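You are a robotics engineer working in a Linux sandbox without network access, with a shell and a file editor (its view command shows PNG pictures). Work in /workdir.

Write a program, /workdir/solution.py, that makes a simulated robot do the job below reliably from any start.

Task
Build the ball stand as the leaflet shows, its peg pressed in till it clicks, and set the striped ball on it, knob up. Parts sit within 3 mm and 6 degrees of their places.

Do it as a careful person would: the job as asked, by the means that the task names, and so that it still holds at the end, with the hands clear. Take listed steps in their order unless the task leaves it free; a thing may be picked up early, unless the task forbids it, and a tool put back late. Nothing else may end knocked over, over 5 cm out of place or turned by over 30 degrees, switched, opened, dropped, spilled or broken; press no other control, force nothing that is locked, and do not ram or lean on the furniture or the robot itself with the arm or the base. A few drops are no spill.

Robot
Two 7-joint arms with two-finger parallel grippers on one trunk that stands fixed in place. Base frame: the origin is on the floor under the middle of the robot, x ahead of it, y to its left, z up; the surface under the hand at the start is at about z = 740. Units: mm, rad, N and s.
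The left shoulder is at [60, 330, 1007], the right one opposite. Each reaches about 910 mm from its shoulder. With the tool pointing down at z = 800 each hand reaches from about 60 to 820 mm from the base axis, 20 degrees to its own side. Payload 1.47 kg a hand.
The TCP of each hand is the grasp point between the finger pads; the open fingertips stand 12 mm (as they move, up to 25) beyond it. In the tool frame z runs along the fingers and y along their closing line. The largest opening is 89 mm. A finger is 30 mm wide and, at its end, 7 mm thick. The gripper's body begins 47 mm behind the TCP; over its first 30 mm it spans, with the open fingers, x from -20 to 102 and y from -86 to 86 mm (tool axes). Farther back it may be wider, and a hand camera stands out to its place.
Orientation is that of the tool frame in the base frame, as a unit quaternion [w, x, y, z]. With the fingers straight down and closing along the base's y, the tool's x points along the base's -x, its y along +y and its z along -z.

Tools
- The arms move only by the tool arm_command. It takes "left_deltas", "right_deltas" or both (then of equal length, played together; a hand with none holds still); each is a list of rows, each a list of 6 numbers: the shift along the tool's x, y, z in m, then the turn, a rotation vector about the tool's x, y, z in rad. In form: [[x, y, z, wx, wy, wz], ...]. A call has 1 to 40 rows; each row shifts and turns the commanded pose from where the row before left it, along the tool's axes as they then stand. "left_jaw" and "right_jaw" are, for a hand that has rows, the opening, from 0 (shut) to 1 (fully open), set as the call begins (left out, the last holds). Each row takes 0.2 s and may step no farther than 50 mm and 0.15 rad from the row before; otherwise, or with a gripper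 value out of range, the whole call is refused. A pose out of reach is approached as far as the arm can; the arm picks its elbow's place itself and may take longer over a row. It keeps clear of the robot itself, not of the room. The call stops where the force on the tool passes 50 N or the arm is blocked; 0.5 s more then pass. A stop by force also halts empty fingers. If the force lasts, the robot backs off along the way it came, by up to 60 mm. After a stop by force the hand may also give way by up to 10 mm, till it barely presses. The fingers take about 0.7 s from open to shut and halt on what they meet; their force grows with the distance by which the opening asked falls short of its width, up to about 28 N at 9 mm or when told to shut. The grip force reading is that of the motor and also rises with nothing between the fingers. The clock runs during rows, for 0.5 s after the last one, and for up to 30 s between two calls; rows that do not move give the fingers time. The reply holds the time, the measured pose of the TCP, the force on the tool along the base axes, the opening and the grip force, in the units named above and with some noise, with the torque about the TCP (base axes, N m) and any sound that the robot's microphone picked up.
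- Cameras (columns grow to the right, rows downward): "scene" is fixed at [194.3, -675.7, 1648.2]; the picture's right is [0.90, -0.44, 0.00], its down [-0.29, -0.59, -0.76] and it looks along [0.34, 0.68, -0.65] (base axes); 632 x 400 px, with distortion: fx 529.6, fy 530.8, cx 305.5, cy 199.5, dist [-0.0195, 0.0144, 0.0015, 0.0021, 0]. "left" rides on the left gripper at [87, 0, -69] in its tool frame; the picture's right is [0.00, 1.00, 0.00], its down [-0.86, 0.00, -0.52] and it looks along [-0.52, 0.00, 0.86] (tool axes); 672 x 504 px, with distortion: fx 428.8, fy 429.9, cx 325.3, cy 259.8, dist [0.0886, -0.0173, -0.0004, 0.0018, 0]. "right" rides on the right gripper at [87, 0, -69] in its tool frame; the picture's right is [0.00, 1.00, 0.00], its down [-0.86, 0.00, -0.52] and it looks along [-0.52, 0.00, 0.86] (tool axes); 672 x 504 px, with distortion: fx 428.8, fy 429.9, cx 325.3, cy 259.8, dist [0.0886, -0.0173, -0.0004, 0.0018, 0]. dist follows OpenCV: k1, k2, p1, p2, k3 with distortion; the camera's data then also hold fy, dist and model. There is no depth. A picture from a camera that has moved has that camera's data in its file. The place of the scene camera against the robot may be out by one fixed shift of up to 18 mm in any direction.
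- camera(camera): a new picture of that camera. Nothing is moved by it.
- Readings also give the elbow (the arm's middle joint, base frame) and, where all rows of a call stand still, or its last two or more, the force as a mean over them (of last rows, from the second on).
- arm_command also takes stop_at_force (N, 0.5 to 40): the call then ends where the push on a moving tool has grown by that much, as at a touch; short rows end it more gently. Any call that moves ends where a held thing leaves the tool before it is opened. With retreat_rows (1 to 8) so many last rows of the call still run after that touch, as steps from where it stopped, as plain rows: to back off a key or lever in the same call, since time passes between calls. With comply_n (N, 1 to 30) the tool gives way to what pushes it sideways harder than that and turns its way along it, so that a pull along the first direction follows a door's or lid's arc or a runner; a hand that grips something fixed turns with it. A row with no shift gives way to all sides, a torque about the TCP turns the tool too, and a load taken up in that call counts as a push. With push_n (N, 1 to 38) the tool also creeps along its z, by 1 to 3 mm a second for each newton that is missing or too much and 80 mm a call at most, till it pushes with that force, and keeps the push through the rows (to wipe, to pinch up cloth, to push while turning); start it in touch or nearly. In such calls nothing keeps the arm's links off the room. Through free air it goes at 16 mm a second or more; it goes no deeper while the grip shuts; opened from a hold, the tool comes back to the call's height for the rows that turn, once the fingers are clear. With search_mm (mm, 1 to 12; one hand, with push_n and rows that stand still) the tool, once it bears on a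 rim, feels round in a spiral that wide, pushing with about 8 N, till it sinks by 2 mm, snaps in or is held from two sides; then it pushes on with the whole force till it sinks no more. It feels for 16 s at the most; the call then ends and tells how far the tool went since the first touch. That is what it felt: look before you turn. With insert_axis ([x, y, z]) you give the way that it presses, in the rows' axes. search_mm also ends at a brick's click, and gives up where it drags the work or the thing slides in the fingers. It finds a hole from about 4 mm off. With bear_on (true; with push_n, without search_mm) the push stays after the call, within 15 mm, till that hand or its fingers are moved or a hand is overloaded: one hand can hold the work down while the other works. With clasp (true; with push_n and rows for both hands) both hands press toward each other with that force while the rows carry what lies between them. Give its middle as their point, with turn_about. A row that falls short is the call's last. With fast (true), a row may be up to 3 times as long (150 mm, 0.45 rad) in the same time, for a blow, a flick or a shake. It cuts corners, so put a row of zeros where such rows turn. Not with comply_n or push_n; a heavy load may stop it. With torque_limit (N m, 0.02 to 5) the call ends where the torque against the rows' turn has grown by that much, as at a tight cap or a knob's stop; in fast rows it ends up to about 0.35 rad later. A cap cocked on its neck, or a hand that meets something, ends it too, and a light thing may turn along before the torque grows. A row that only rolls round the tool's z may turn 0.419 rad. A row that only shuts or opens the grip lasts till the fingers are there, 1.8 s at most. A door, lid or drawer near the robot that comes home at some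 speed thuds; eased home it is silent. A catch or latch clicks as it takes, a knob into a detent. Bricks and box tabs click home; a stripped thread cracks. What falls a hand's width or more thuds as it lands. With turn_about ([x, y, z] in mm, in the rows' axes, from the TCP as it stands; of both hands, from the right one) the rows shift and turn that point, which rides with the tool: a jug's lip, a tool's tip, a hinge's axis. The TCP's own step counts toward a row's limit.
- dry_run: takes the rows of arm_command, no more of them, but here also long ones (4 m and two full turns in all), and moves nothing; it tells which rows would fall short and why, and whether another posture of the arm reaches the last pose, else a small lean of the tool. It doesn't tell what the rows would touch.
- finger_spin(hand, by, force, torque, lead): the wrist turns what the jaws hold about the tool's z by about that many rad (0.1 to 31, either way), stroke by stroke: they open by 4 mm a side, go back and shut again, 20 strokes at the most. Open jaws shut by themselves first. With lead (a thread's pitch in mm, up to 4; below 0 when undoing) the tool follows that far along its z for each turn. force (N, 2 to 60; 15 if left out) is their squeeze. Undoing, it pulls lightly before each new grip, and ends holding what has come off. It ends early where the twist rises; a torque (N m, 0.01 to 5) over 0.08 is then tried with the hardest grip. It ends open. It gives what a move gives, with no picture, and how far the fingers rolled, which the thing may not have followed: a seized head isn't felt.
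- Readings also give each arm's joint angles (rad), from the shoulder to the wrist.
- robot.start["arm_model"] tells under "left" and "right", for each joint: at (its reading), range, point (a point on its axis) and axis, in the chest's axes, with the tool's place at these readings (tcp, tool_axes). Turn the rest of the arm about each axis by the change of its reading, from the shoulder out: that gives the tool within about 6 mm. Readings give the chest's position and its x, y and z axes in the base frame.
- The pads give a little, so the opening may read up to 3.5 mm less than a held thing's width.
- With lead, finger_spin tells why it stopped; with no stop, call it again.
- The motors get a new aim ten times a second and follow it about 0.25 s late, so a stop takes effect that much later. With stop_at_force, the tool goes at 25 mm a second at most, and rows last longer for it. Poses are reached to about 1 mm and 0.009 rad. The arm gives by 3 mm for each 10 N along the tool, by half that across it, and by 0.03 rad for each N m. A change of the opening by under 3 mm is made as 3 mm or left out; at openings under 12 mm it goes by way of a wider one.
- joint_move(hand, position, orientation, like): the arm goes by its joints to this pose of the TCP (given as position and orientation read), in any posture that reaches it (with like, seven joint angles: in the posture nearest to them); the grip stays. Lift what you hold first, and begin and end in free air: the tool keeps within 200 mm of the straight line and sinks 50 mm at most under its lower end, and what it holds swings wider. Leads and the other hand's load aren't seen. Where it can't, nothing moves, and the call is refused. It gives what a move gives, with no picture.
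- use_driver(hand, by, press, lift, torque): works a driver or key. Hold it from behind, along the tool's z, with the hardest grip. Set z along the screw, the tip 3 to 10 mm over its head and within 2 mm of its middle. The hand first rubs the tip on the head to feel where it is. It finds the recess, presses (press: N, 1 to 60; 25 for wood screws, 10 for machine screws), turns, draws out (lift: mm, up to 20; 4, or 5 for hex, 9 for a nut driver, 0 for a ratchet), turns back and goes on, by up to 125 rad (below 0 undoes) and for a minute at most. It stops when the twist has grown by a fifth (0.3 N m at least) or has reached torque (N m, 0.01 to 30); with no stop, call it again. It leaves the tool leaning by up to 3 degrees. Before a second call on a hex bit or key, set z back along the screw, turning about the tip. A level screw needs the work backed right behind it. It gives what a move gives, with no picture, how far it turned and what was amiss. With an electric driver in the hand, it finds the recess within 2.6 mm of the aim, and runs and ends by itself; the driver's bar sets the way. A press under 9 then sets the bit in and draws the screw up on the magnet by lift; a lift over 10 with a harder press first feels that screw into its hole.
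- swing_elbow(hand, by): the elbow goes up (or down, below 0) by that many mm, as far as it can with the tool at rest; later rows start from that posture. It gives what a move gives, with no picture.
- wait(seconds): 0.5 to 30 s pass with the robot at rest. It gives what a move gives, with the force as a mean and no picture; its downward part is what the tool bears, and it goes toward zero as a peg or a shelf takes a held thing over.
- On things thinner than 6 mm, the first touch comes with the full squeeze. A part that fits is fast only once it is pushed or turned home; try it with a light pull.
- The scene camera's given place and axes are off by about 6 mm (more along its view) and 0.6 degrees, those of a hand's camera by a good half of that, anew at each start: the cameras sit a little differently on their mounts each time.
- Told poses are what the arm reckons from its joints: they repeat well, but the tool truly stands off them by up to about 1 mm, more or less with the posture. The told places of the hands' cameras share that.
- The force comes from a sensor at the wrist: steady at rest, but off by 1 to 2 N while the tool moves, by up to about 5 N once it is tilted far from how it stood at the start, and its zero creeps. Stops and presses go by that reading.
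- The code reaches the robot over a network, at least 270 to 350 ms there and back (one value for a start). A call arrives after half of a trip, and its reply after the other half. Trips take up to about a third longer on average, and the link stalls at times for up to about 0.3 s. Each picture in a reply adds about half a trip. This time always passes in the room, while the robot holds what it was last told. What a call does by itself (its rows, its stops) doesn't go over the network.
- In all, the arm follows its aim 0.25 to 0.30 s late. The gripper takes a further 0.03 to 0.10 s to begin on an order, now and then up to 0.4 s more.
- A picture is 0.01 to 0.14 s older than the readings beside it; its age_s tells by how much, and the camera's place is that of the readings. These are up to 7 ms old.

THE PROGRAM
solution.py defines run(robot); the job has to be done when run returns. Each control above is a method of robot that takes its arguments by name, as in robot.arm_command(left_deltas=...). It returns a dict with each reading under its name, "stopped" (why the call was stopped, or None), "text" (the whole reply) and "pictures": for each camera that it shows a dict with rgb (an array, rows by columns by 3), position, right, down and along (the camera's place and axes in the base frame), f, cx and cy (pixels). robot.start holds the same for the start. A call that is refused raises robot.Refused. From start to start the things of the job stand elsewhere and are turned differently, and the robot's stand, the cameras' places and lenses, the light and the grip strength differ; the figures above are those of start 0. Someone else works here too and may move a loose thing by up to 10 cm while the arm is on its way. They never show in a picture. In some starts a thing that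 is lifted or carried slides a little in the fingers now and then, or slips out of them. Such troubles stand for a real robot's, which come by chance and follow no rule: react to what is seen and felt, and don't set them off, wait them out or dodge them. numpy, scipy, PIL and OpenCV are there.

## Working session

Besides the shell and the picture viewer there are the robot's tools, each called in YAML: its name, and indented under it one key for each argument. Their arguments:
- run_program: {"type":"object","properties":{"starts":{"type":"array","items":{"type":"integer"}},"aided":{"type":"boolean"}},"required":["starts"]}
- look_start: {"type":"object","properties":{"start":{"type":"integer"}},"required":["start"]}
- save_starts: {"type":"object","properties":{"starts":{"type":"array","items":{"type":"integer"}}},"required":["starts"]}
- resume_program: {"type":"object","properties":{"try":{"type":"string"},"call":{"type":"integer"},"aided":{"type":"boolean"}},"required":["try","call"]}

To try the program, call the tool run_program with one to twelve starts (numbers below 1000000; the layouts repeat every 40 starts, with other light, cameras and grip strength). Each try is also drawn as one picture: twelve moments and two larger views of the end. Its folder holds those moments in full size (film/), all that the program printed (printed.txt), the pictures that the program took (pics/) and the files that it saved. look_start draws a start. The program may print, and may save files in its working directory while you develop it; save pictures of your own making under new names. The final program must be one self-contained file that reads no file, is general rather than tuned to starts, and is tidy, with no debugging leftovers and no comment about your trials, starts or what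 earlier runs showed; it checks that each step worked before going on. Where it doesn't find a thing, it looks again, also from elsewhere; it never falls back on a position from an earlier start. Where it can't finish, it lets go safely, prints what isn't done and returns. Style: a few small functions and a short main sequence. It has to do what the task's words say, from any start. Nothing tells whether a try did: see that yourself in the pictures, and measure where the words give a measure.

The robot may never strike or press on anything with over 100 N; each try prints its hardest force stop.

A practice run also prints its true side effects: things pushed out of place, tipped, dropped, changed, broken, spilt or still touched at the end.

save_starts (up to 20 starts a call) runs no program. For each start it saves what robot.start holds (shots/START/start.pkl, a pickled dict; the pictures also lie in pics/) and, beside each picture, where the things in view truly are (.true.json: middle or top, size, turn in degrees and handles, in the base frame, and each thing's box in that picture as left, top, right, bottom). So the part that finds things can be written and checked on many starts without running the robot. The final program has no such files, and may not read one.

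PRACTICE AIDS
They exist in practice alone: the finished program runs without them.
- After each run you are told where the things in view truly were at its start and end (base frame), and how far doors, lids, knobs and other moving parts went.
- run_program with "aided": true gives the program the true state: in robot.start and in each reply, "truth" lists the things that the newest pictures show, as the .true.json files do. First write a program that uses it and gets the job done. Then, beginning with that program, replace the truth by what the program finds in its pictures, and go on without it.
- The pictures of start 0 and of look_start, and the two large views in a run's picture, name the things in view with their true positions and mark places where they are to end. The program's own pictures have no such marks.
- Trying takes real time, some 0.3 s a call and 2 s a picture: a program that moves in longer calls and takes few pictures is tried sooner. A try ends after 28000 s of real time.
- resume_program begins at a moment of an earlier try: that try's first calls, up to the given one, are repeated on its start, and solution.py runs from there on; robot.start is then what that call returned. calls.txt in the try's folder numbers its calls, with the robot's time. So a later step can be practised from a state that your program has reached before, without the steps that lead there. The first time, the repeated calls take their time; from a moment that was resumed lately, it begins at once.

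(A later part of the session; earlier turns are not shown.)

View /workdir/v/m.png

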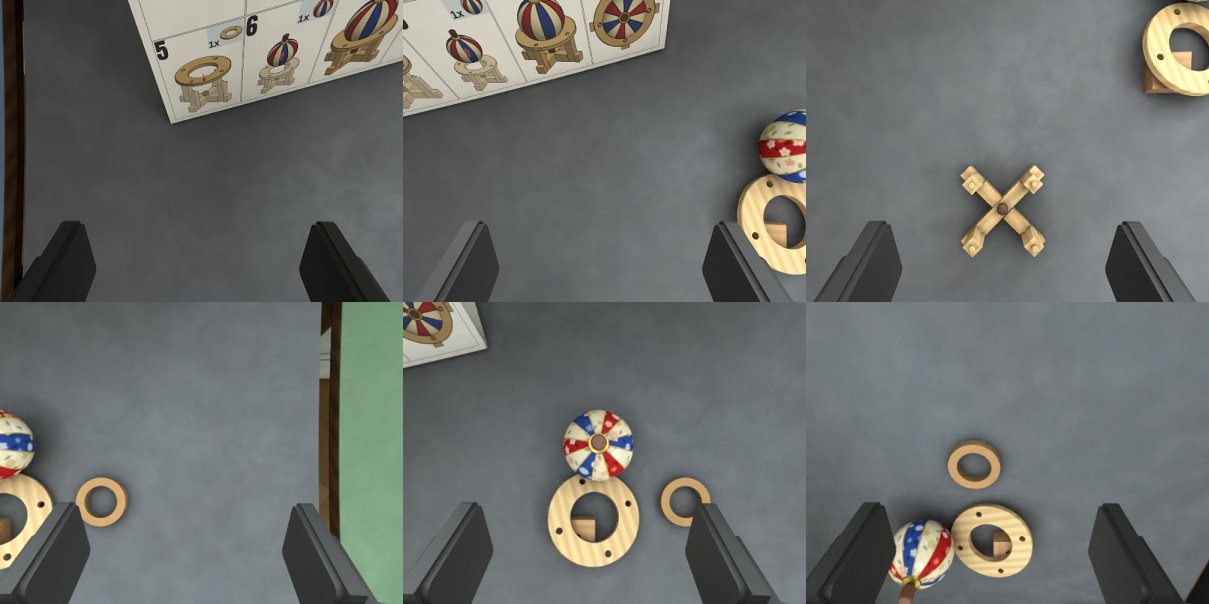

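```bash
cd /workdir/dev; wc -l p*; cat p0_head* p1_shapes* p2_vision*
```

```text
  108 p0_head.py
  205 p1_shapes.py
  221 p2_vision.py
  141 p3_detect.py
  135 p4_arm.py
  140 p5_plan.py
  540 p6_job.py
 1490 total
"""Builds the ball stand of the leaflet and sets the striped ball on it.

Every part is a small solid model that is fitted to the edges in the hand cameras' pictures. From the fitted parts
the program tells which of the leaflet's steps is next, picks an arm and a grasp that are clear of everything else,
and fits the part by sight and touch. After a setback it looks the table over again and goes on from what it finds.

Lengths are in mm and poses are 4 x 4 matrices in the base frame. The main sequence, run(), is at the end.
"""
import contextlib
import functools
import itertools
from dataclasses import dataclass

import cv2
import numpy as np
from scipy.ndimage import maximum_filter1d
from scipy.spatial.transform import Rotation

TABLE = 740.0
X, Y, Z = np.eye(3)


class Trouble(Exception):
    """A step did not work out."""


# ---------------------------------------------------------------- poses

def shift(x=0.0, y=0.0, z=0.0):
    pose = np.eye(4)
    pose[:3, 3] = x, y, z
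    return pose


def twist(step):
    """The pose made of a shift (mm) and a rotation vector (rad)."""
    pose = shift(*step[:3])
    pose[:3, :3] = cv2.Rodrigues(np.array(step[3:], float))[0]
    return pose


def untwist(pose):
    return np.r_[pose[:3, 3], Rotation.from_matrix(pose[:3, :3]).as_rotvec()]


def turn(axis, degrees):
    return twist(np.r_[0, 0, 0, np.radians(degrees) * axis])


def inverse(pose):
    return np.linalg.inv(pose)


def apply(pose, points):
    return points @ pose[:3, :3].T + pose[:3, 3]


def unit(vectors):
    return vectors / np.maximum(np.linalg.norm(vectors, axis=-1, keepdims=True), 1e-9)


def angle(a, b):
    return np.degrees(np.arccos(np.clip(unit(a) @ unit(b), -1, 1)))


def heading(vector):
    return np.degrees(np.arctan2(vector[1], vector[0]))


def wrap(degrees):
    return (degrees + 180) % 360 - 180


def apart(a, b):
    """Distance and angle (degrees) between two poses."""
    step = untwist(inverse(a) @ b)
    return np.linalg.norm(step[:3]), np.degrees(np.linalg.norm(step[3:]))


def on_table(x, y, yaw=0.0):
    return shift(x, y, TABLE) @ turn(Z, yaw)


def raised(pose, height):
    return shift(z=height) @ pose


def backed(pose, distance):
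    return pose @ shift(z=-distance)


def tilt(pose):
    return angle(pose[:3, 2], Z)


def swing(a, b):
    """The shortest rotation vector that takes direction a to direction b."""
    return unit(np.cross(a, b)) * np.radians(angle(a, b))


def tool_pose(position, yaw, lean=(0, 0, 0)):
    """The tool pointing down, turned by yaw and then leant by a rotation vector."""
    return twist(np.r_[position, lean]) @ turn(Z, yaw) @ turn(Y, 180)


def yaw_and_lean(pose):
    lean = swing(-Z, pose[:3, 2])
    return heading(-(twist(np.r_[0, 0, 0, -lean]) @ pose)[:3, 0]), lean


# ---------------------------------------------------------------- shapes

BEVEL = 0.7  # radius of the rounded edges


class Shape:
    """Boxes (x0, x1, y0, y1, z0, z1), turned parts about z, a sphere and the rims of holes (x, y, r, z).

    A turned part is (inner radius, outer radius, z0, z1, chamfer at z0, chamfer at z1).
    """

    def __init__(self, boxes=(), turned=(), sphere=0, holes=(), spacing=1.5):
        self.boxes = np.sort(np.array(boxes, float).reshape(-1, 3, 2), axis=2)
        self.turned, self.sphere, self.holes, self.spacing = turned, sphere, holes, spacing
        corners = [*self.boxes.transpose(0, 2, 1).reshape(-1, 3), *(sphere * directions(50) if sphere else [])]
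        corners += [(s * r, s * r, z) for _, r, z0, z1, _, _ in turned for s, z in ((-1, z0), (1, z1))]
        self.low, self.high = np.min(corners, axis=0), np.max(corners, axis=0)
        self.middle, self.radius = (self.low + self.high) / 2, np.linalg.norm(self.high - self.low) / 2

    def distance(self, points):
        """Signed distance from the surface."""
        def signed(*gaps):
            return np.sqrt(sum(np.maximum(g, 0) ** 2 for g in gaps)) + np.minimum(np.maximum.reduce(gaps), 0)
        x, y, z = np.moveaxis(points, -1, 0)
        best = np.sqrt(x * x + y * y + z * z) - self.sphere if self.sphere else np.full(x.shape, np.inf)
        for box in self.boxes:
            best = np.minimum(best, signed(*(np.maximum(lo - v, v - hi) for v, (lo, hi) in zip((x, y, z), box))))
        for r0, r1, z0, z1, c0, c1 in self.turned:
            r = np.hypot(x, y)
            drum = signed(np.maximum((r0 or -r1) - r, r - r1), np.maximum(z0 - z, z - z1))
            best = np.minimum(best, np.maximum(drum, 0.7 * (r - r1 + np.maximum(z0 + c0 - z, z + c1 - z1))))
        return best

    def surface(self):
        """Points spread over the surface."""
        parts = [self.sphere * directions(500)] if self.sphere else []
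        for box in self.boxes:
            grid = np.stack(np.meshgrid(*(np.linspace(lo, hi, int((hi - lo) / (4 * self.spacing)) + 2)
                                          for lo, hi in box)), -1).reshape(-1, 3)
            parts.append(grid[((grid == box[:, 0]) | (grid == box[:, 1])).any(axis=1)])
        for r0, r1, z0, z1, _, _ in self.turned:
            parts += [circle(z * Z, r, 4 * self.spacing)[0] for r in np.linspace(max(r0, 1), r1, int(r1 - r0) // 8 + 2)
                      for z in np.linspace(z0, z1, int(z1 - z0) // 6 + 2)]
        return np.concatenate(parts)

    def pieces(self):
        """The corners of convex pieces that make up the shape."""
        found = [np.array(list(itertools.product(*box))) for box in self.boxes]
        for r0, r1, z0, z1, _, _ in self.turned:
            rims = np.stack([circle(z * Z, 1, 0.4)[0] * [r, r, 1] for r in (r0, r1) for z in (z0, z1)], axis=1)
            found += list(np.concatenate([rims, np.roll(rims, 1, axis=0)], axis=1)) if r0 else [rims.reshape(-1, 3)]
        return found + ([self.sphere * directions(300)] if self.sphere else [])

    def creases(self):
        """Points on the fixed edges, their tangents and, where they are rounded, the sum of both faces' normals."""
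        found = [np.zeros((3, 0, 3)), *(circle((x, y, z), r, self.spacing) for x, y, r, z in self.holes)]
        for r0, r1, z0, z1, c0, c1 in self.turned:
            rims = dict.fromkeys([(r0, z0), (r0, z1), (r1 - c0, z0), (r1, z0 + c0), (r1, z1 - c1), (r1 - c1, z1)])
            found += [circle(z * Z, r, self.spacing) for r, z in rims if r]
        for box, axis, i, j in itertools.product(self.boxes, range(3), (0, 1), (0, 1)):
            along, u, v = np.roll(np.eye(3), -axis, axis=0)
            corner = box[(axis + 1) % 3, i] * u + box[(axis + 2) % 3, j] * v
            points, tangents, _ = segment(corner + box[axis, 0] * along, corner + box[axis, 1] * along, self.spacing)
            filled = sum(self.distance(points + 0.1 * (a * u + b * v)) < 0 for a in (-1, 1) for b in (-1, 1))
            corner = np.outer(filled == 1, (2 * i - 1) * u + (2 * j - 1) * v)
            found.append([column[filled % 2 == 1] for column in (points, tangents, corner)])
        return [np.concatenate(column) for column in zip(*found)]

    def outline(self, eye):
        """The edges and contours as seen from the eye, hidden ones included: points, tangents, and how far
        rounding moves each point in the picture."""
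        found = [self.creases]
        for _, r, z0, z1, c0, c1 in self.turned:
            if np.hypot(*eye[:2]) > 1.1 * r:
                for side in (-1, 1):
                    foot = r * turn(Z, heading(eye) + side * np.degrees(np.arccos(r / np.hypot(*eye[:2]))))[:3, 0]
                    found.append(segment(foot + (z0 + c0) * Z, foot + (z1 - c1) * Z, self.spacing))
        if self.sphere:
            ratio = self.sphere / np.linalg.norm(eye)
            rim = circle(self.sphere * ratio * Z, self.sphere * np.sqrt(1 - ratio ** 2), self.spacing)
            found.append([apply(twist(np.r_[0, 0, 0, swing(Z, eye)]), column) for column in rim])
        points, tangents, corners = (np.concatenate(column) for column in zip(*found))
        across = unit(np.cross(tangents, eye - points))
        bulge = np.sum(across * corners, axis=1, keepdims=True)
        inset = np.where(np.abs(bulge) > 1, bulge - np.sign(bulge), 0.3 * bulge)
        return points, tangents, -BEVEL * inset * across


def circle(centre, radius, spacing):
    t = np.linspace(0, 2 * np.pi, int(2 * np.pi * radius / spacing) + 4, endpoint=False)
    outward = np.c_[np.cos(t), np.sin(t), 0 * t]
    return centre + radius * outward, np.cross(Z, outward), 0 * outward


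def segment(a, b, spacing):
    length = np.linalg.norm(b - a)
    points = a + np.outer(np.linspace(1.2, length - 1.2, int(max(length - 2.4, 0) / spacing) + 2), unit(b - a))
    return points, 0 * points + unit(b - a), 0 * points


def directions(count):
    """Evenly spread unit vectors."""
    z, t = np.linspace(-1, 1, count), np.arange(count) * np.pi * (3 - np.sqrt(5))
    return np.c_[np.sqrt(1 - z * z) * np.cos(t), np.sqrt(1 - z * z) * np.sin(t), z]


NECK = 54.0  # from the stand's middle to a post


def rail_shape(z0, z1):
    """A rail whose middle is cut away but for the layer from z0 to z1."""
    half = [(10.5, NECK - 9.5, -10, 10), (NECK - 9.5, NECK + 9.5, -4, 4), (NECK + 9.5, 76, -10, 10)]
    return Shape([(s * x0, s * x1, y0, y1, 0, 24) for x0, x1, y0, y1 in half for s in (-1, 1)]
                 + [(-10.5, 10.5, -10, 10, z0, z1)], holes=[(0, 0, 4, z0), (0, 0, 4, z1)])


SHAPES = {
    "lower rail": rail_shape(0, 12),
    "cross rail": rail_shape(12, 24),
    "peg": Shape(turned=[(0, 3.45, 0, 19, 1, 0), (0, 8, 19, 34.2, 0, 2.2)], spacing=1),
    "post": Shape([(-9, 9, -9, -4.3, 0, 24.4), (-9, 9, 4.3, 9, 0, 24.4), (-9, 9, -9, 9, 24.4, 74)],
                  [(0, 4, 74, 84, 0, 1.6)]),
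    "top ring": Shape(turned=[(36, 67, 0, 10, 0, 0)], spacing=2,
                      holes=[(*NECK * a, 4.75, z) for a in (X[:2], Y[:2], -X[:2], -Y[:2]) for z in (0, 10)]),
    "ball": Shape(turned=[(0, 12.5, 46.5, 50.5, 0, 0), (0, 8.9, 50.5, 74, 0, 1)], sphere=48, spacing=2),
    "sphere": Shape(sphere=48, spacing=2),
    "cork ring": Shape(turned=[(24, 36, 0, 14, 0, 0)], spacing=2),
    "block": Shape([(-25, 25, -25, 25, 0, 24)], holes=[(0, 0, 4, 24)], spacing=2),
    "leaflet": Shape([(0, 1, -210, 210, 0, 297)], spacing=6),
}
LEAFLET_BULK = Shape([(0, 170, -210, 210, 0, 297)])
ROUND = ("peg", "ball", "cork ring")

# The ways in which each kind of thing can lie on the table, the upright one first.
RAIL_RESTS = [np.eye(4), shift(0, 12, 10) @ turn(X, 90), shift(0, 0, 24) @ turn(X, 180)]
ON_END = shift(-12, 0, 76) @ turn(Y, 90)  # how a fallen rail is stood up on its way to being righted
RESTS = {
    "lower rail": RAIL_RESTS,
    "cross rail": RAIL_RESTS,
    "peg": [shift(-17, 0, 8) @ turn(Y, 90), shift(0, 0, 34) @ turn(Y, 180)],
    "post": [np.eye(4)] + [shift(-42, 0, 9) @ turn(Y, 90) @ turn(Z, a) for a in (0, 90)],
    "top ring": [np.eye(4)],
    "ball": [shift(z=48), shift(z=48) @ turn(Y, 124)],
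    "sphere": [shift(z=52)],
    "cork ring": [np.eye(4)],
    "block": [np.eye(4)],
    "leaflet": [turn(Y, 27)],
}


@dataclass(eq=False)
class Thing:
    kind: str
    pose: np.ndarray

    @property
    def shape(self):
        return SHAPES[self.kind]

    @property
    def middle(self):
        return apply(self.pose, self.shape.middle)

    @property
    def surface(self):
        return apply(self.pose, self.shape.surface)

    @property
    def solid(self):
        return LEAFLET_BULK if self.kind == "leaflet" else self.shape, self.pose


def nearness(points, solids, limit=30.0):
    """The distance of each point from the nearest of the (shape, pose) pairs, up to the limit."""
    flat = points.reshape(-1, 3)
    best = np.full(len(flat), float(limit))
    low, high = flat.min(axis=0, initial=np.inf), flat.max(axis=0, initial=-np.inf)
    for shape, pose in solids:
        middle = apply(pose, shape.middle)
        if np.linalg.norm(middle - np.clip(middle, low, high)) < shape.radius + limit:
            local = (flat - pose[:3, 3]) @ pose[:3, :3]
            near = ((local > shape.low - limit) & (local < shape.high + limit)).all(axis=1)
            if near.any():
                best[near] = np.minimum(best[near], shape.distance(local[near]))
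    return best.reshape(points.shape[:-1])


def fingertip(opening):
    """How far the fingertips stand beyond the TCP."""
    return np.interp(opening, [0, 8, 27, 36, 53, 71, 89], [24.5, 25, 25, 24.4, 22.2, 18.2, 12])


def finger_boxes(opening):
    half, tip = opening / 2, fingertip(opening)
    parts = [(15, 0, 7, -42, 0), (9, 0, 14, -42, -11), (16, 2, 19, -62, -40), (8, 15, 32, -75, -46)]
    return [(-x, x, s * (half + y0), s * (half + y1), tip + z0, tip + z1)
            for x, y0, y1, z0, z1 in parts for s in (-1, 1)]


CAMERA = shift(86.8, 0, -69.5) @ turn(Y, -31.13) @ turn(Z, 90)  # in the tool frame

# ---------------------------------------------------------------- pictures

class Picture:
    """A hand camera's picture, with its colours referred to the grey of the table."""

    def __init__(self, data, arm):
        self.arm, self.fingers = arm, Shape(finger_boxes(arm.opening))
        self.told = shift(*data["position"])
        self.told[:3, :3] = Rotation.from_matrix(np.c_[data["right"], data["down"], data["along"]]).as_matrix()
        self.tool = self.told @ inverse(CAMERA)
        self.focal = np.array([data["f"], data.get("fy", data["f"])])
        self.centre = np.array([data["cx"], data["cy"]]) - 0.5
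        self.lens = data.get("dist", np.zeros(5))
        self.sway = np.eye(4)
        rgb = cv2.GaussianBlur(np.asarray(data["rgb"], np.float32), (0, 0), 0.6)
        self.size = np.array(rgb.shape[1::-1])
        self.rgb = rgb / table_grey(rgb)
        red, green, blue = np.moveaxis(np.log(cv2.GaussianBlur(self.rgb, (0, 0), 0.8) + 0.1), -1, 0)
        self.maps = {"wood": ramp(red - blue, 0.12, 0.26) * ramp(red - green, 0.95, 0.75),
                     "red": ramp(red - green, 0.65, 0.9), "blue": ramp(blue - red, 0.35, 0.6)}
        stripes = cv2.medianBlur(self.maps["red"] + self.maps["blue"], 5)
        self.maps["paper"] = np.maximum.reduce([ramp(green, 0.4, 0.55), self.maps["wood"], stripes])
        self.maps["striped"] = np.minimum(stripes, cv2.dilate(cv2.medianBlur(self.maps["red"], 5), np.ones((71, 71))))

    @property
    def pose(self):
        return self.told @ self.arm.mount @ self.sway

    def project(self, points):
        """Pixels of the points, and which of them lie in the picture."""
        local = (points - self.pose[:3, 3]) @ self.pose[:3, :3]
        x, y = np.moveaxis(np.clip(local[..., :2] / np.maximum(local[..., 2:], 1), -1.5, 1.5), -1, 0)
        k1, k2, p1, p2, k3 = self.lens
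        r = x * x + y * y
        gain = 1 + r * (k1 + r * (k2 + r * k3))
        pixels = self.centre + self.focal * np.stack([x * gain + 2 * p1 * x * y + p2 * (r + 2 * x * x),
                                                      y * gain + p1 * (r + 2 * y * y) + 2 * p2 * x * y], -1)
        return pixels, (local[..., 2] > 20) & (r < 1.5) & ((pixels > 3) & (pixels < self.size - 4)).all(axis=-1)

    def covered(self, things, margin):
        """The pixels that the fingers or the things cover, widened by a margin."""
        mask = np.zeros(self.size[::-1], np.uint8)
        for shape, pose in [(self.fingers, self.tool), *solids(things)]:
            for piece in shape.pieces:
                pixels, seen = self.project(apply(pose, piece))
                if seen.any():
                    cv2.fillConvexPoly(mask, cv2.convexHull(np.round(pixels).astype(np.int32)), 1)
        return cv2.dilate(mask, cv2.getStructuringElement(cv2.MORPH_ELLIPSE, (2 * margin + 1,) * 2))

    def hidden(self, points, thing, scene):
        """Which points of the thing are out of sight."""
        eye = self.pose[:3, 3]
        toward, length = unit(eye - points)[:, None], np.linalg.norm(eye - points, axis=1)[:, None]
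        steps, near = np.r_[0.7, 1.5, 2.5, 4, 6:60:3, 60:200:6], np.arange(70, 150, 4.0)
        ray = points[:, None] + steps[:, None] * toward
        own = nearness(ray[:, :26], solids([thing]), 1) < -0.1
        others = (nearness(ray, solids(scene, thing), 2) < 0.6) & (steps < length - 15) & (steps > 1)
        fingers = (nearness(eye - near[:, None] * toward, [(self.fingers, self.tool)], 4) < 2.5) & (near < length)
        return own.any(axis=1) | others.any(axis=1) | fingers.any(axis=1)


def table_grey(rgb):
    """The median colour of the pixels that look most like the table."""
    pixels = rgb[:330:4, ::4].reshape(-1, 3) + 1
    tint = np.log(pixels[:, 0] / pixels[:, 2])
    return np.median(pixels[np.abs(tint - np.percentile(tint, 25)) < 0.1], axis=0)


def ramp(values, zero, one):
    return np.clip((values - zero) / (one - zero), 0, 1)


def sample(image, pixels):
    flat = pixels.reshape(-1, 2).astype(np.float32)
    padded = np.pad(flat, ((0, 512 - len(flat) % 512), (0, 0))).reshape(-1, 512, 2)
    values = cv2.remap(image, padded, None, cv2.INTER_LINEAR, borderMode=cv2.BORDER_REPLICATE)
    return values.reshape(-1, *image.shape[2:])[:len(flat)].reshape(*pixels.shape[:-1], *image.shape[2:])


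# ---------------------------------------------------------------- fitting models to edges

def visible_edges(picture, thing, scene):
    """Points on the thing's edges that the picture shows, and their tangents, in the thing's frame."""
    points, tangents, inset = thing.shape.outline(apply(inverse(thing.pose), picture.pose[:3, 3]))
    keep = picture.project(apply(thing.pose, points))[1]
    if keep.any():
        keep[keep] = ~picture.hidden(apply(thing.pose, points[keep]), thing, scene)
    return (points + inset)[keep], tangents[keep]


def sightings(group, pictures, scene):
    """Each picture and thing that it shows, with the visible edges."""
    scene = [*group, *(thing for thing in scene if thing not in group)]
    found = [(picture, thing, visible_edges(picture, thing, scene)) for picture in pictures for thing in group]
    return [entry for entry in found if len(entry[2][0]) > 5]


def match_edges(picture, pose, edges, reach):
    """Looks across each edge, reach pixels to either side, for the picture's edge.

    Returns the points, the change of their pixels across the edge for each mm, the offsets found and their weights.
    """
    points = apply(pose, edges[0])
    pixels = picture.project(points)[0]
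    jacobian = np.stack([picture.project(points + 0.1 * axis)[0] - pixels for axis in (X, Y, Z)], -1) / 0.1
    along = unit(np.einsum("nij,nj->ni", jacobian, edges[1] @ pose[:3, :3].T))
    across = np.c_[-along[:, 1], along[:, 0]]
    offsets = np.arange(-reach - 1.5, reach + 1.6, 0.5)
    line = pixels[:, None] + offsets[:, None] * across[:, None]
    profile = sum(sample(picture.rgb, line + t * along[:, None]) for t in (-1, 0, 1)) / 3
    change = (profile[:, 3:] - profile[:, :-3]) / 1.5
    offsets = offsets[:-3] + 0.75
    slope = np.sqrt(change.mean(axis=2) ** 2 + 3 * (change[..., 0] - change[..., 2]) ** 2)
    left, mid, right = slope[:, :-2], slope[:, 1:-1], slope[:, 2:]
    merit = np.sqrt(mid) * ((mid >= left) & (mid > right)) * np.exp(-(offsets[1:-1] / reach) ** 2)
    best = np.arange(len(points)), merit.argmax(axis=1)
    bend = np.maximum(2 * mid[best] - left[best] - right[best], 1e-6)
    offset = offsets[1:-1][best[1]] + 0.25 * np.clip((right[best] - left[best]) / bend, -1, 1)
    weight = ramp(mid[best], 0.025, 0.15) * (merit[best] > 0)
    return points, np.einsum("ni,nij->nj", across, jacobian), offset, weight


def sensitivity(frame, points, gradients):
    """The change of the pixels for a small twist of the points in the given frame."""
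    local, gradients = apply(inverse(frame), points), gradients @ frame[:3, :3]
    return np.c_[gradients, np.cross(local, gradients)]


def trust(offset, weight, reach):
    return weight / (1 + (offset / (0.3 * reach)) ** 2)


# How far a thing may be off, along (mm) and about (rad) three axes.
ON_TABLE = np.array([10, 10, 0.01, 1e-4, 1e-4, 0.3])
SLIDING = np.array([10, 10, 0.01, 1e-4, 1e-4, 1e-4])
ACROSS_PADS = np.array([0.01, 1, 0.01, 0.02, 1e-4, 0.003])
ALONG_PADS = np.array([0.3, 0.3, 0.75, 0.005, 0.02, 0.002])
ADRIFT = np.array([10, 10, 10, 1e-4, 1e-4, 1e-4])
FREE = np.array([10, 10, 10, 0.3, 0.3, 0.3])
FIXED = np.array([0.01, 0.01, 0.01, 1e-4, 1e-4, 1e-4])


def fit(group, pictures, scene, leeway=ON_TABLE, reaches=(8, 4, 2), frame=None):
    """Moves the things, as one body, onto their edges. The leeway is meant in the frame's axes."""
    frame = shift(*group[0].middle) if frame is None else frame
    local, total = [inverse(frame) @ thing.pose for thing in group], np.zeros(6)
    spin = np.r_[0, 0, 0, local[0][:3, 2]] * all(thing.kind in ROUND for thing in group)
    stiffness = np.diag(leeway ** -2.0) + 1e8 * np.outer(spin, spin)
    for reach in reaches:
        seen = sightings(group, pictures, scene)
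        for _ in range(3):
            normal, pull = stiffness, -stiffness @ total
            for picture, thing, edges in seen:
                points, gradients, offset, weight = match_edges(picture, thing.pose, edges, reach)
                rows = sensitivity(frame, points, gradients)
                weighted = rows.T * trust(offset, weight, reach)
                normal, pull = normal + weighted @ rows, pull + weighted @ offset
            total = total + np.linalg.solve(normal, pull)
            for thing, pose in zip(group, local):
                thing.pose = frame @ twist(total) @ pose
    return agreement(seen)


def agreement(seen, tolerance=1.5):
    """The share of the edges in sight that the pictures confirm; one half if there are none."""
    hits = count = 0
    for picture, thing, edges in seen:
        offset, weight = match_edges(picture, thing.pose, edges, 2 * tolerance)[2:]
        hits, count = hits + np.sum(np.sqrt(weight) * np.exp(-(offset / tolerance) ** 4)), count + len(offset)
    return (hits + 4) / (count + 8)


def edge_count(seen):
    return sum(len(points) for _, _, (points, _) in seen)


def adopt(thing, pose, pictures, scene, leeway, frame=None, least=1.5, gain=0.04):
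    """Fits the thing from another pose and keeps the result if it is clearly elsewhere and agrees clearly better.
    Returns the agreement."""
    trial, before = Thing(thing.kind, pose), agreement(sightings([thing], pictures, scene))
    after = fit([trial], pictures, [other for other in scene if other is not thing], leeway, (12, 6, 3, 2), frame)
    LOG('adopt', thing.kind, float(before), float(after), float(np.linalg.norm(trial.surface - thing.surface, axis=1).max()), D(thing.pose, trial.pose))
    if after < before + gain or np.linalg.norm(trial.surface - thing.surface, axis=1).max() < least:
        return before
    thing.pose = trial.pose
    return after


def solids(things, *but):
    return [(thing.shape, thing.pose) for thing in things if thing not in but]


def calibrate(arms, things, pictures, scene):
    """Finds how the cameras truly sit on the hands, from things on the table seen from many sides."""
    blocks = [*arms, *things, *pictures]
    leeway = np.concatenate([[3, 3, 3, 0.008, 0.008, 0.008]] * len(arms) + [ON_TABLE] * len(things)
                            + [[0.2, 0.2, 0.2, 3e-4, 3e-4, 3e-4]] * len(pictures))
    total = np.zeros(len(leeway))
    total[:6 * len(arms)] = np.concatenate([untwist(arm.mount) for arm in arms])
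    starts = {thing: (shift(*thing.middle), thing.pose) for thing in things}
    for reach in (12, 8, 4, 2):
        seen = sightings(things, pictures, scene)
        for _ in range(3):
            normal, pull = np.diag(1 / leeway ** 2), -total / leeway ** 2
            for picture, thing, edges in seen:
                points, gradients, offset, weight = match_edges(picture, thing.pose, edges, reach)
                by_camera = -sensitivity(picture.pose, points, gradients)
                rows = np.c_[by_camera, sensitivity(starts[thing][0], points, gradients), by_camera]
                index = np.concatenate([6 * blocks.index(b) + np.arange(6) for b in (picture.arm, thing, picture)])
                weighted = rows.T * trust(offset, weight * (points[:, 2] > TABLE + 2), reach)
                normal[np.ix_(index, index)] += weighted @ rows
                pull[index] += weighted @ offset
            total += np.linalg.solve(normal, pull)
            steps = dict(zip(blocks, map(twist, total.reshape(-1, 6))))
            for arm in arms:
                arm.mount = steps[arm]
            for thing, (frame, pose) in starts.items():
                thing.pose = frame @ steps[thing] @ inverse(frame) @ pose
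            for picture in pictures:
                picture.sway = steps[picture]
```

```bash
cd /workdir/dev; cat p3_detect* p4_arm*
```

```text
# ---------------------------------------------------------------- finding things

CELL = 2.5
PLAN = np.stack(np.meshgrid(np.arange(270, 980, CELL), np.arange(-530, 530, CELL), indexing="ij"), -1)

# What stands on the table, in the order in which it is sought, each thing hiding its pixels from the later ones.
INVENTORY = ["leaflet", "ball", "top ring", "lower rail", "cross rail", "block", "cork ring",
             "post", "post", "post", "post", "peg"]
COLOURS = {"leaflet": "paper", "sphere": "striped"}
YAWS = {"leaflet": range(-45, 46, 3), "sphere": [0], "top ring": [0], "cork ring": [0]}
# What a thing's outline from above leaves open, so that its edges have to tell.
DOUBTS = {kind: [turn(Z, a) for a in angles] for kind, angles in
          {"top ring": range(0, 90, 10), "post": range(0, 180, 30), "peg": (0, 180, 30, -30), "block": (0, 45)}.items()}
DOUBTS["sphere"] = [shift(x, y) for x in (0, -13, 13) for y in (0, -13, 13)]


def layer(pictures, masks, colour, height):
    """For a level plane above the table, the share of the pictures that show the colour at each of its points."""
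    points = np.dstack([PLAN, np.full(PLAN.shape[:2], TABLE + height)]).astype(np.float32)
    total = count = 0
    for picture, mask in zip(pictures, masks):
        pixels, seen = picture.project(points)
        seen = seen & (sample(mask, pixels) == 0)
        total, count = total + seen * sample(picture.maps[colour], pixels), count + seen
    return (total / (count + 0.7)).astype(np.float32)


def likely_places(kind, rest, pictures, masks, count=3):
    """The places and turns at which a section through the resting thing best matches the pictures."""
    thing = Thing(kind, rest)
    height = {"leaflet": 10, "sphere": 65, "peg": thing.middle[2]}.get(kind, min(thing.surface[:, 2].max() - 2, 70))
    evidence = layer(pictures, masks, COLOURS.get(kind, "wood"), height)
    span = np.arange(-1.0 * int(thing.shape.radius / CELL + 6), int(thing.shape.radius / CELL + 6) + 1) * CELL
    patch = np.stack(np.meshgrid(span, span, [height], indexing="ij"), -1)[:, :, 0]
    yaws = YAWS.get(kind, range(0, 360, int(400 / np.abs(thing.surface[:, :2]).max())))
    scores = []
    for yaw in yaws:
        gap = nearness(apply(turn(Z, -yaw), patch), [thing.solid], 12)
        inside, around = gap < 0, (gap > 3) & (gap < 11)
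        kernel = inside / inside.sum() - around / around.sum()
        scores.append(cv2.filter2D(evidence, -1, kernel.astype(np.float32), borderType=cv2.BORDER_CONSTANT))
    best, which, places = np.max(scores, axis=0), np.argmax(scores, axis=0), []
    least = max(0.6 * best.max(), 0.08)
    while len(places) < count and best.max() > least:
        peak = np.unravel_index(best.argmax(), best.shape)
        places.append(on_table(*PLAN[peak], yaws[which[peak]]))
        best[np.linalg.norm(PLAN - PLAN[peak], axis=-1) < 25] = 0
    return places


def best_views(thing, pictures, scene, count):
    """The pictures that show the most of the thing, from the nearest."""
    def worth(sighting):
        return -len(sighting[2][0]) / np.linalg.norm(sighting[0].pose[:3, 3] - thing.middle)
    return [picture for picture, _, _ in sorted(sightings([thing], pictures, scene), key=worth)[:count]]


def try_out(kind, pose, views, scene):
    """Fits a thing in each view alone, which needs no calibration. Returns its score and the best fit."""
    trials = [Thing(kind, pose) for _ in views]
    leeway, reaches = ADRIFT if kind == "sphere" else ON_TABLE, (20, 8, 3) if kind in COLOURS else (9, 3)
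    scores = [fit([trial], [view], scene, leeway, reaches) for trial, view in zip(trials, views)]
    return sum(scores) / max(len(scores), 2), trials[np.argmax(scores)]


def find(kind, pictures, scene, any_rest=False):
    """The thing of this kind that best fits what the scene does not yet explain, or None."""
    if kind == "ball":
        sphere = find("sphere", pictures, scene)
        return sphere and oriented(sphere, pictures, scene)
    masks = [picture.covered(scene, 5) for picture in pictures]
    results = []
    for rest in RESTS[kind] if any_rest else RESTS[kind][:1]:
        for place in likely_places(kind, rest, pictures, masks):
            views = best_views(Thing(kind, place @ rest), pictures, scene, 4)
            for doubt in DOUBTS.get(kind, [np.eye(4)]) if views else []:
                results.append(try_out(kind, place @ doubt @ rest, views, scene))
    results = [(score, thing) for score, thing in results if nearness(thing.surface, solids(scene), 1).min() > -7]
    LOG('find', kind, [(round(float(s), 2), t.middle.round().tolist()) for s, t in sorted(results, key=lambda r: -r[0])[:4]])
    score, thing = max(results, key=lambda result: result[0], default=(0, None))
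    return thing if score > 0.38 else None


def oriented(sphere, pictures, scene, *guesses):
    """The ball in this sphere: its axis is that of the three red and three blue stripes, with the knob at one end."""
    centre, normals = sphere.pose[:3, 3], directions(1500)
    points, total, count = centre + sphere.shape.sphere * normals, np.zeros(1500), np.full(1500, 0.3)
    for picture in pictures:
        pixels, seen = picture.project(points)
        seen &= np.sum(normals * unit(picture.pose[:3, 3] - points), axis=1) > 0.3
        if seen.any():
            seen[seen] = ~picture.hidden(points[seen], sphere, scene)
            total += seen * (sample(picture.maps["red"], pixels) - sample(picture.maps["blue"], pixels))
            count += seen

    def stripiness(pose):
        local = normals @ pose[:3, :3]
        return abs(np.sum(total / count * np.exp(3j * np.arctan2(local[:, 1], local[:, 0]))))
    pose = max((twist(np.r_[centre, swing(Z, axis)]) for axis in directions(3000)[1500:]), key=stripiness)

    def support(trial):
        return (fit([trial], pictures, scene, FREE, (8, 4, 2)) - 0.4) * edge_count(sightings([trial], pictures, scene))
    trials = [Thing("ball", trial) for trial in (*guesses, pose, pose @ turn(X, 180))]
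    return max((trial for trial in trials if apply(trial.pose, 70 * Z)[2] > TABLE), key=support)


def missing(things):
    kinds = list(INVENTORY)
    for thing in things:
        kinds.remove(thing.kind)
    return kinds


def refit(thing, pictures, scene):
    """Fits a known thing anew, also at another height or tilt if need be. Returns the agreement."""
    score = fit([thing], pictures, scene, FREE if thing.kind == "ball" else ON_TABLE, (12, 6, 3, 2))
    if thing.kind == "ball" and score > 0.4:
        others = [other for other in scene if other is not thing]
        thing.pose = oriented(Thing("sphere", shift(*thing.pose[:3, 3])), pictures, others, thing.pose).pose
        return agreement(sightings([thing], pictures, scene))
    return score if thing.kind in ("ball", "leaflet") else recheck(thing, pictures, scene)


def recheck(thing, pictures, scene):
    return adopt(thing, thing.pose, pictures, scene, FREE, least=2.5, gain=0.1)


def settle_doubts(things, pictures, scene):
    """Tells which way the posts' slots and pins point and which rail has its notch up."""
    rails, posts = ([thing for thing in things if word in thing.kind] for word in ("rail", "post"))
    for thing in rails + posts:
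        fit([thing], pictures, scene, ON_TABLE, (12, 6, 3, 2))
        pose, doubts = thing.pose, [RAIL_RESTS[2] if thing in rails else turn(Z, 90)]
        if thing in posts and tilt(pose) > 45:
            doubts += [shift(z=74) @ turn(X, 180) @ turn(Z, spin) for spin in (0, 90)]
        for doubt in doubts:
            adopt(thing, pose @ doubt, pictures, scene, ON_TABLE, gain=0.03)
    if len(rails) == 2 and all(tilt(rail.pose) > 170 for rail in rails):
        rails[0].pose, rails[1].pose = rails[1].pose @ RAIL_RESTS[2], rails[0].pose @ RAIL_RESTS[2]


# ---------------------------------------------------------------- arms

WIDEST = 88.8
HOME_JOINTS = [-0.38, -0.25, 0, 2.2, 0, 1.2, -0.38]


class Arm:
    def __init__(self, robot, name):
        self.robot, self.name = robot, name
        self.side = 1 if name == "left" else -1
        self.shoulder = np.array([60, 330 * self.side, 1007.0])
        self.home = tool_pose([430, 480 * self.side, 1030], 180)
        self.mount = self.offset = self.lead = np.eye(4)
        self.held = self.hold = None
        self.read(robot.start)

    def read(self, reply):
        self.reply = reply
        self.told = shift(*reply[self.name + "_position"])
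        self.told[:3, :3] = Rotation.from_quat(np.roll(reply[self.name + "_orientation"], -1)).as_matrix()
        self.opening = reply[self.name + "_opening"]
        self.roll = np.degrees(reply[self.name + "_joint angles"][6])
        self.follow()
        if self.held and self.opening < 4:
            lost, self.held = self.held, None
            LOG('LOST', lost.kind, reply['text'])
            raise Trouble(f"the {lost.kind} slipped out of the fingers")
        return reply

    def follow(self):
        self.pose = self.told @ self.offset
        if self.held:
            self.held.pose = self.pose @ self.hold

    def look(self):
        """Takes a picture, and from now on reckons the tool's pose as the camera's data do."""
        reply = self.robot.camera(camera=self.name); _recent.append(reply.get('truth') or [])
        data = reply["pictures"][self.name]
        picture = Picture(data, self)
        KEEP(picture, data)
        self.offset = inverse(self.told) @ picture.tool
        self.follow()
        return picture

    def route(self, *goals):
        """Poses a row apart through the goals. The wrist turns the way round that its joint allows."""
        def winding(pose, about):
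            yaw, lean = yaw_and_lean(pose)
            middle = heading(pose[:3, 3] - self.shoulder) + 180 + about
            return np.r_[pose[:3, 3], middle + wrap(yaw - middle), lean]
        poses, last = [self.pose], winding(self.pose, 0.5 * self.side * self.roll)
        for goal in (winding(goal, 0) for goal in goals):
            step = goal - last
            turning = np.radians(abs(step[3])) + np.linalg.norm(step[4:])
            count = int(max(np.linalg.norm(step[:3]) / 40, turning / 0.13))
            poses += [tool_pose(p[:3], p[3], p[4:]) for p in np.linspace(last, goal, count + 2)[1:]]
            last = goal
        return poses

    def play(self, poses, opening=None, **options):
        """Moves through the poses and settles. Returns why the move was cut short, or None."""
        rows = rows_through([self.pose @ self.lead, *poses, poses[-1]])
        if opening is not None:
            options[self.name + "_jaw"] = float(np.clip(opening / WIDEST, 0, 1))
        stopped, self.lead = None, np.eye(4)
        while rows and not stopped:
            stopped = self.read(self.robot.arm_command(**{self.name + "_deltas": rows[:40]}, **options))["stopped"]
            rows = rows[40:]
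        LOGCALL(self, poses[-1], opening, options)
        # The arm lands in small steps, so only a part of a small miss is made good by the next move.
        distance, degrees = apart(self.pose, poses[-1])
        kept = [0.6 * (distance < 2.5 and not stopped)] * 3 + [degrees < 0.7] * 3
        self.lead = twist(untwist(inverse(self.pose) @ poses[-1]) * kept)
        return stopped

    def go(self, *goals, **options):
        if self.play(self.route(*goals)[1:], **options):
            raise Trouble(f"the {self.name} hand was stopped on its way")

    def grip(self, opening):
        self.play([self.pose @ self.lead] * 4, opening)

    def bear_down(self, goal, force):
        """Pushes straight down toward the goal, and again while that helps. Returns the height left."""
        heights = [np.inf, np.inf]
        while len(heights) < 4 or heights[-1] < heights[-2] - 1:
            steps = np.arange(self.pose[2, 3] - goal[2, 3] - 2, -8 - 0.7 * force, -2.0)
            self.play([raised(goal, height) for height in steps] or [goal], stop_at_force=force)
            heights.append(self.pose[2, 3] - goal[2, 3])
            if heights[-1] < 1.2:
                break
        return heights[-1]

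    def reaches(self, *goals):
        poses = self.route(*goals)
        poses = poses[:-1:len(poses) // 38 + 1] + poses[-1:]
        reply = self.robot.dry_run(**{self.name + "_deltas": rows_through(poses)})
        if self.name + " hand would fall short" in reply: LOG('dry', reply['text'][:300])
        return self.name + " hand would fall short" not in reply

    def reset_posture(self):
        quaternion = np.roll(Rotation.from_matrix(self.home[:3, :3]).as_quat(), 1)
        with contextlib.suppress(self.robot.Refused):
            self.read(self.robot.joint_move(hand=self.name, position=self.home[:3, 3].tolist(),
                                            orientation=quaternion.tolist(), like=HOME_JOINTS))
            self.lead = np.eye(4)

    def strain(self, poses):
        """How awkward each of the tool poses is for this arm; infinite where it is out of reach."""
        along = poses[..., :3, 2]
        wrist = poses[..., :3, 3] - 247 * along - self.shoulder
        depth = np.sum(wrist * along, axis=-1)
        across = np.linalg.norm(wrist - depth[..., None] * along, axis=-1)
        stretch = np.hypot(depth, across - 76)
        lean = np.degrees(np.arccos(np.clip(-along[..., 2], -1, 1)))
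        camera = poses[..., :2, 0] + along[..., :2] * poses[..., 2:3, 0] / np.maximum(1 - along[..., 2:], 1e-6)
        outward = np.sum(camera * unit(poses[..., :2, 3] - self.shoulder[:2]), axis=-1)
        cost = (lean / 20) ** 2 + ramp(stretch, 560, 640) * 4 + ramp(outward, 0, -0.8) * 2
        return np.where((stretch < 640) & (stretch > 230) & (lean < 62) & (outward > -0.8), cost, np.inf)


def rows_through(poses):
    return [(untwist(inverse(a) @ b) * [1e-3, 1e-3, 1e-3, 1, 1, 1]).tolist() for a, b in zip(poses, poses[1:])]


@functools.cache
def gripper_points(opening):
    """Points on the surface of the fingers, the gripper with its camera and the wrist, in the tool frame."""
    links = [(-10, 10, s * (opening / 2 + 15), s * (opening / 2 + 50), -90, -28) for s in (-1, 1)]
    body = [(-24, 24, -54, 54, -90, -45), (-39, 39, -54, 54, -150, -90), (-62, -33, -35, 35, -122, -78),
            (72, 112, -18, 18, -102, -56), (30, 95, -18, 18, -135, -95)]
    bulk = Shape(links + body, [(40, 44, -200, -150, 0, 0), (116, 120, -300, -210, 0, 0)], spacing=2.2)
    return np.r_[Shape(finger_boxes(opening), spacing=0.7).surface, bulk.surface]
```

```bash
cd /workdir/dev; cat p5_plan*
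```

```text
# ---------------------------------------------------------------- grasps

@dataclass(eq=False)
class Grasp:
    pose: np.ndarray  # of the tool, in the thing's frame
    width: float
    cost: float
    seats: bool  # whether the part can be fitted to the stand in this grasp


# Where each kind can be pinched, the best first: a frame with y along the closing line, the width, how far the
# fingertips may pass that point, and a cost.
RAIL_PINCHES = [(shift(x, 0, 12) @ turn(X, a), width, 8, cost + a / 90) for x, cost in ((30, 0), (64, 3))
                for a, width in ((0, 20), (90, 24))]
PINCHES = {
    "lower rail": RAIL_PINCHES,
    "cross rail": RAIL_PINCHES,
    "peg": [(shift(z=28), 16, 7, 0), (shift(z=9), 6.9, 6, 12)],
    "post": [(shift(z=62), 18, 12, 0), (shift(z=62) @ turn(Z, 90), 18, 12, 1)],
    "top ring": [(turn(Z, a) @ shift(0, 50, 5), 34.3, 3.5, cost) for a, cost in ((45, 0), (15, 3), (75, 3))],
    "ball": [(shift(z=63), 17.6, 10, 0)],
}
FOLDS = {"lower rail": 2, "cross rail": 2, "peg": 24, "post": 2, "top ring": 4, "ball": 24}
SLACK = 16  # how much wider than a thing the fingers are opened round it
HOVER = 80  # how far the tool stands back for a look


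def alike(kind, poses):
    """All the poses that look the same as the given ones."""
    return np.array([pose @ turn(Z, 360 * i / FOLDS[kind]) for pose in poses for i in range(FOLDS[kind])])


def shows_the_joint(kind, pose):
    """Whether the camera, in this grasp, sees where the part meets the stand."""
    slant = angle(pose[:3, 2], -Z)
    if kind == "peg":
        return 25 < slant < 45 and pose[2, 0] < 0
    return slant < 21 and (kind != "cross rail" or inverse(pose)[0, 3] > 0) or kind in ("lower rail", "ball")


@functools.cache
def grasps(kind):
    """The grasps at which the gripper itself stays clear of the thing."""
    found = []
    for frame, width, deepest, cost in PINCHES[kind]:
        points = gripper_points(round(width + 7))[::3]
        for pitch, flip, side, share in itertools.product(range(0, 360, 10), (0, 180), (0, -9, 9), (1, 0.7, 0.4, 0.15)):
            pose = frame @ turn(Y, pitch) @ turn(Z, flip) @ shift(side, 0, share * deepest - fingertip(width))
            if nearness(apply(pose, points), [(SHAPES[kind], np.eye(4))], 3).min() > 1:
                seats = cost == 0 and shows_the_joint(kind, pose)
                blind = SHAPES[kind].distance((pose @ CAMERA)[:3, 3]) < 40
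                found.append(Grasp(pose, width, cost + abs(side) / 6 + 4 * (1 - share) + 4 * blind, seats))
    return found


def room(poses, points, obstacles, limit=15.0):
    """The least gap between the points, carried through the poses, and the obstacles."""
    gap = limit
    for pose in poses:
        gap = min(gap, nearness(apply(pose, points), obstacles, limit).min())
        if gap < 2:
            break
    return gap


def crowding(tool, opening, obstacles):
    """A cost for how narrowly the gripper gets to the pose and away; infinite if it does not."""
    points = gripper_points(round(opening))
    if apply(tool, points)[:, 2].min() < TABLE + 1.2:
        return np.inf
    gap = room([tool, *(move(tool, d) for d in (25, 50, HOVER) for move in (backed, raised))], points, obstacles)
    return np.inf if gap < 2 else 12 / gap - 0.8


def stations(arm, poses, choices):
    """The tool's pose and a first cost for each pose of a thing (rows) and each grasp (columns)."""
    tools = poses[:, None] @ np.array([grasp.pose for grasp in choices])
    tip = np.array([fingertip(grasp.width) for grasp in choices])
    half = np.array([grasp.width + SLACK for grasp in choices]) / 2 + 7
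    up = tools[..., 2, :]
    lowest = up[..., 3] + tip * up[..., 2] - 15 * np.abs(up[..., 0]) - half * np.abs(up[..., 1])
    return tools, np.where(lowest > TABLE + 1.2, arm.strain(tools), np.inf)


@dataclass(eq=False)
class Target:
    poses: list  # any of which will do
    base: list = ()  # the things that will carry the part, if not the table
    entry: float = 0  # how far above its place the part first meets them
    final: bool = False


@dataclass(eq=False)
class Move:
    thing: Thing
    target: Target
    arm: Arm
    grasp: Grasp
    pick: np.ndarray  # poses of the thing
    place: np.ndarray
    cost: float


def moves(arms, thing, target, obstacles):
    """Yields ways to take the thing to the target in one grasp, the best first.

    The costly check for collisions is made only for the candidate that is best so far.
    """
    if not target.poses:
        return
    choices = [grasp for grasp in grasps(thing.kind) if grasp.seats or not target.final]
    ends = alike(thing.kind, [thing.pose]), alike(thing.kind, target.poses)
    tables = [[np.concatenate(column, axis=1) for column in zip(*(stations(arm, poses, choices) for arm in arms))]
              for poses in ends]
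    base = np.tile([grasp.cost for grasp in choices], len(arms))
    total = base + sum(cost.min(axis=0) for _, cost in tables)
    checked = set()
    while np.isfinite(total.min()) and len(checked) < 1500:
        column = total.argmin()
        grasp, rows = choices[column % len(choices)], [cost[:, column].argmin() for _, cost in tables]
        end = next((end for end in (0, 1) if (end, rows[end], column) not in checked), None)
        if end is None:
            arm = arms[column // len(choices)]
            yield Move(thing, target, arm, grasp, ends[0][rows[0]], ends[1][rows[1]], total[column])
            base += 3 * (np.abs(total - total[column]) < 1.5)
            base[column] = np.inf
            total = base + sum(cost.min(axis=0) for _, cost in tables)
        else:
            tools, cost = tables[end]
            checked.add((end, rows[end], column))
            cost[rows[end], column] += crowding(tools[rows[end], column], grasp.width + SLACK, obstacles)
            total[column] = base[column] + sum(cost[:, column].min() for _, cost in tables)


def within_reach(move):
    start, end = move.pick @ move.grasp.pose, move.place @ move.grasp.pose
    return move.arm.reaches(raised(backed(start, HOVER), 40), start, raised(start, 100), raised(end, 100), end,
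                            backed(end, HOVER))
```

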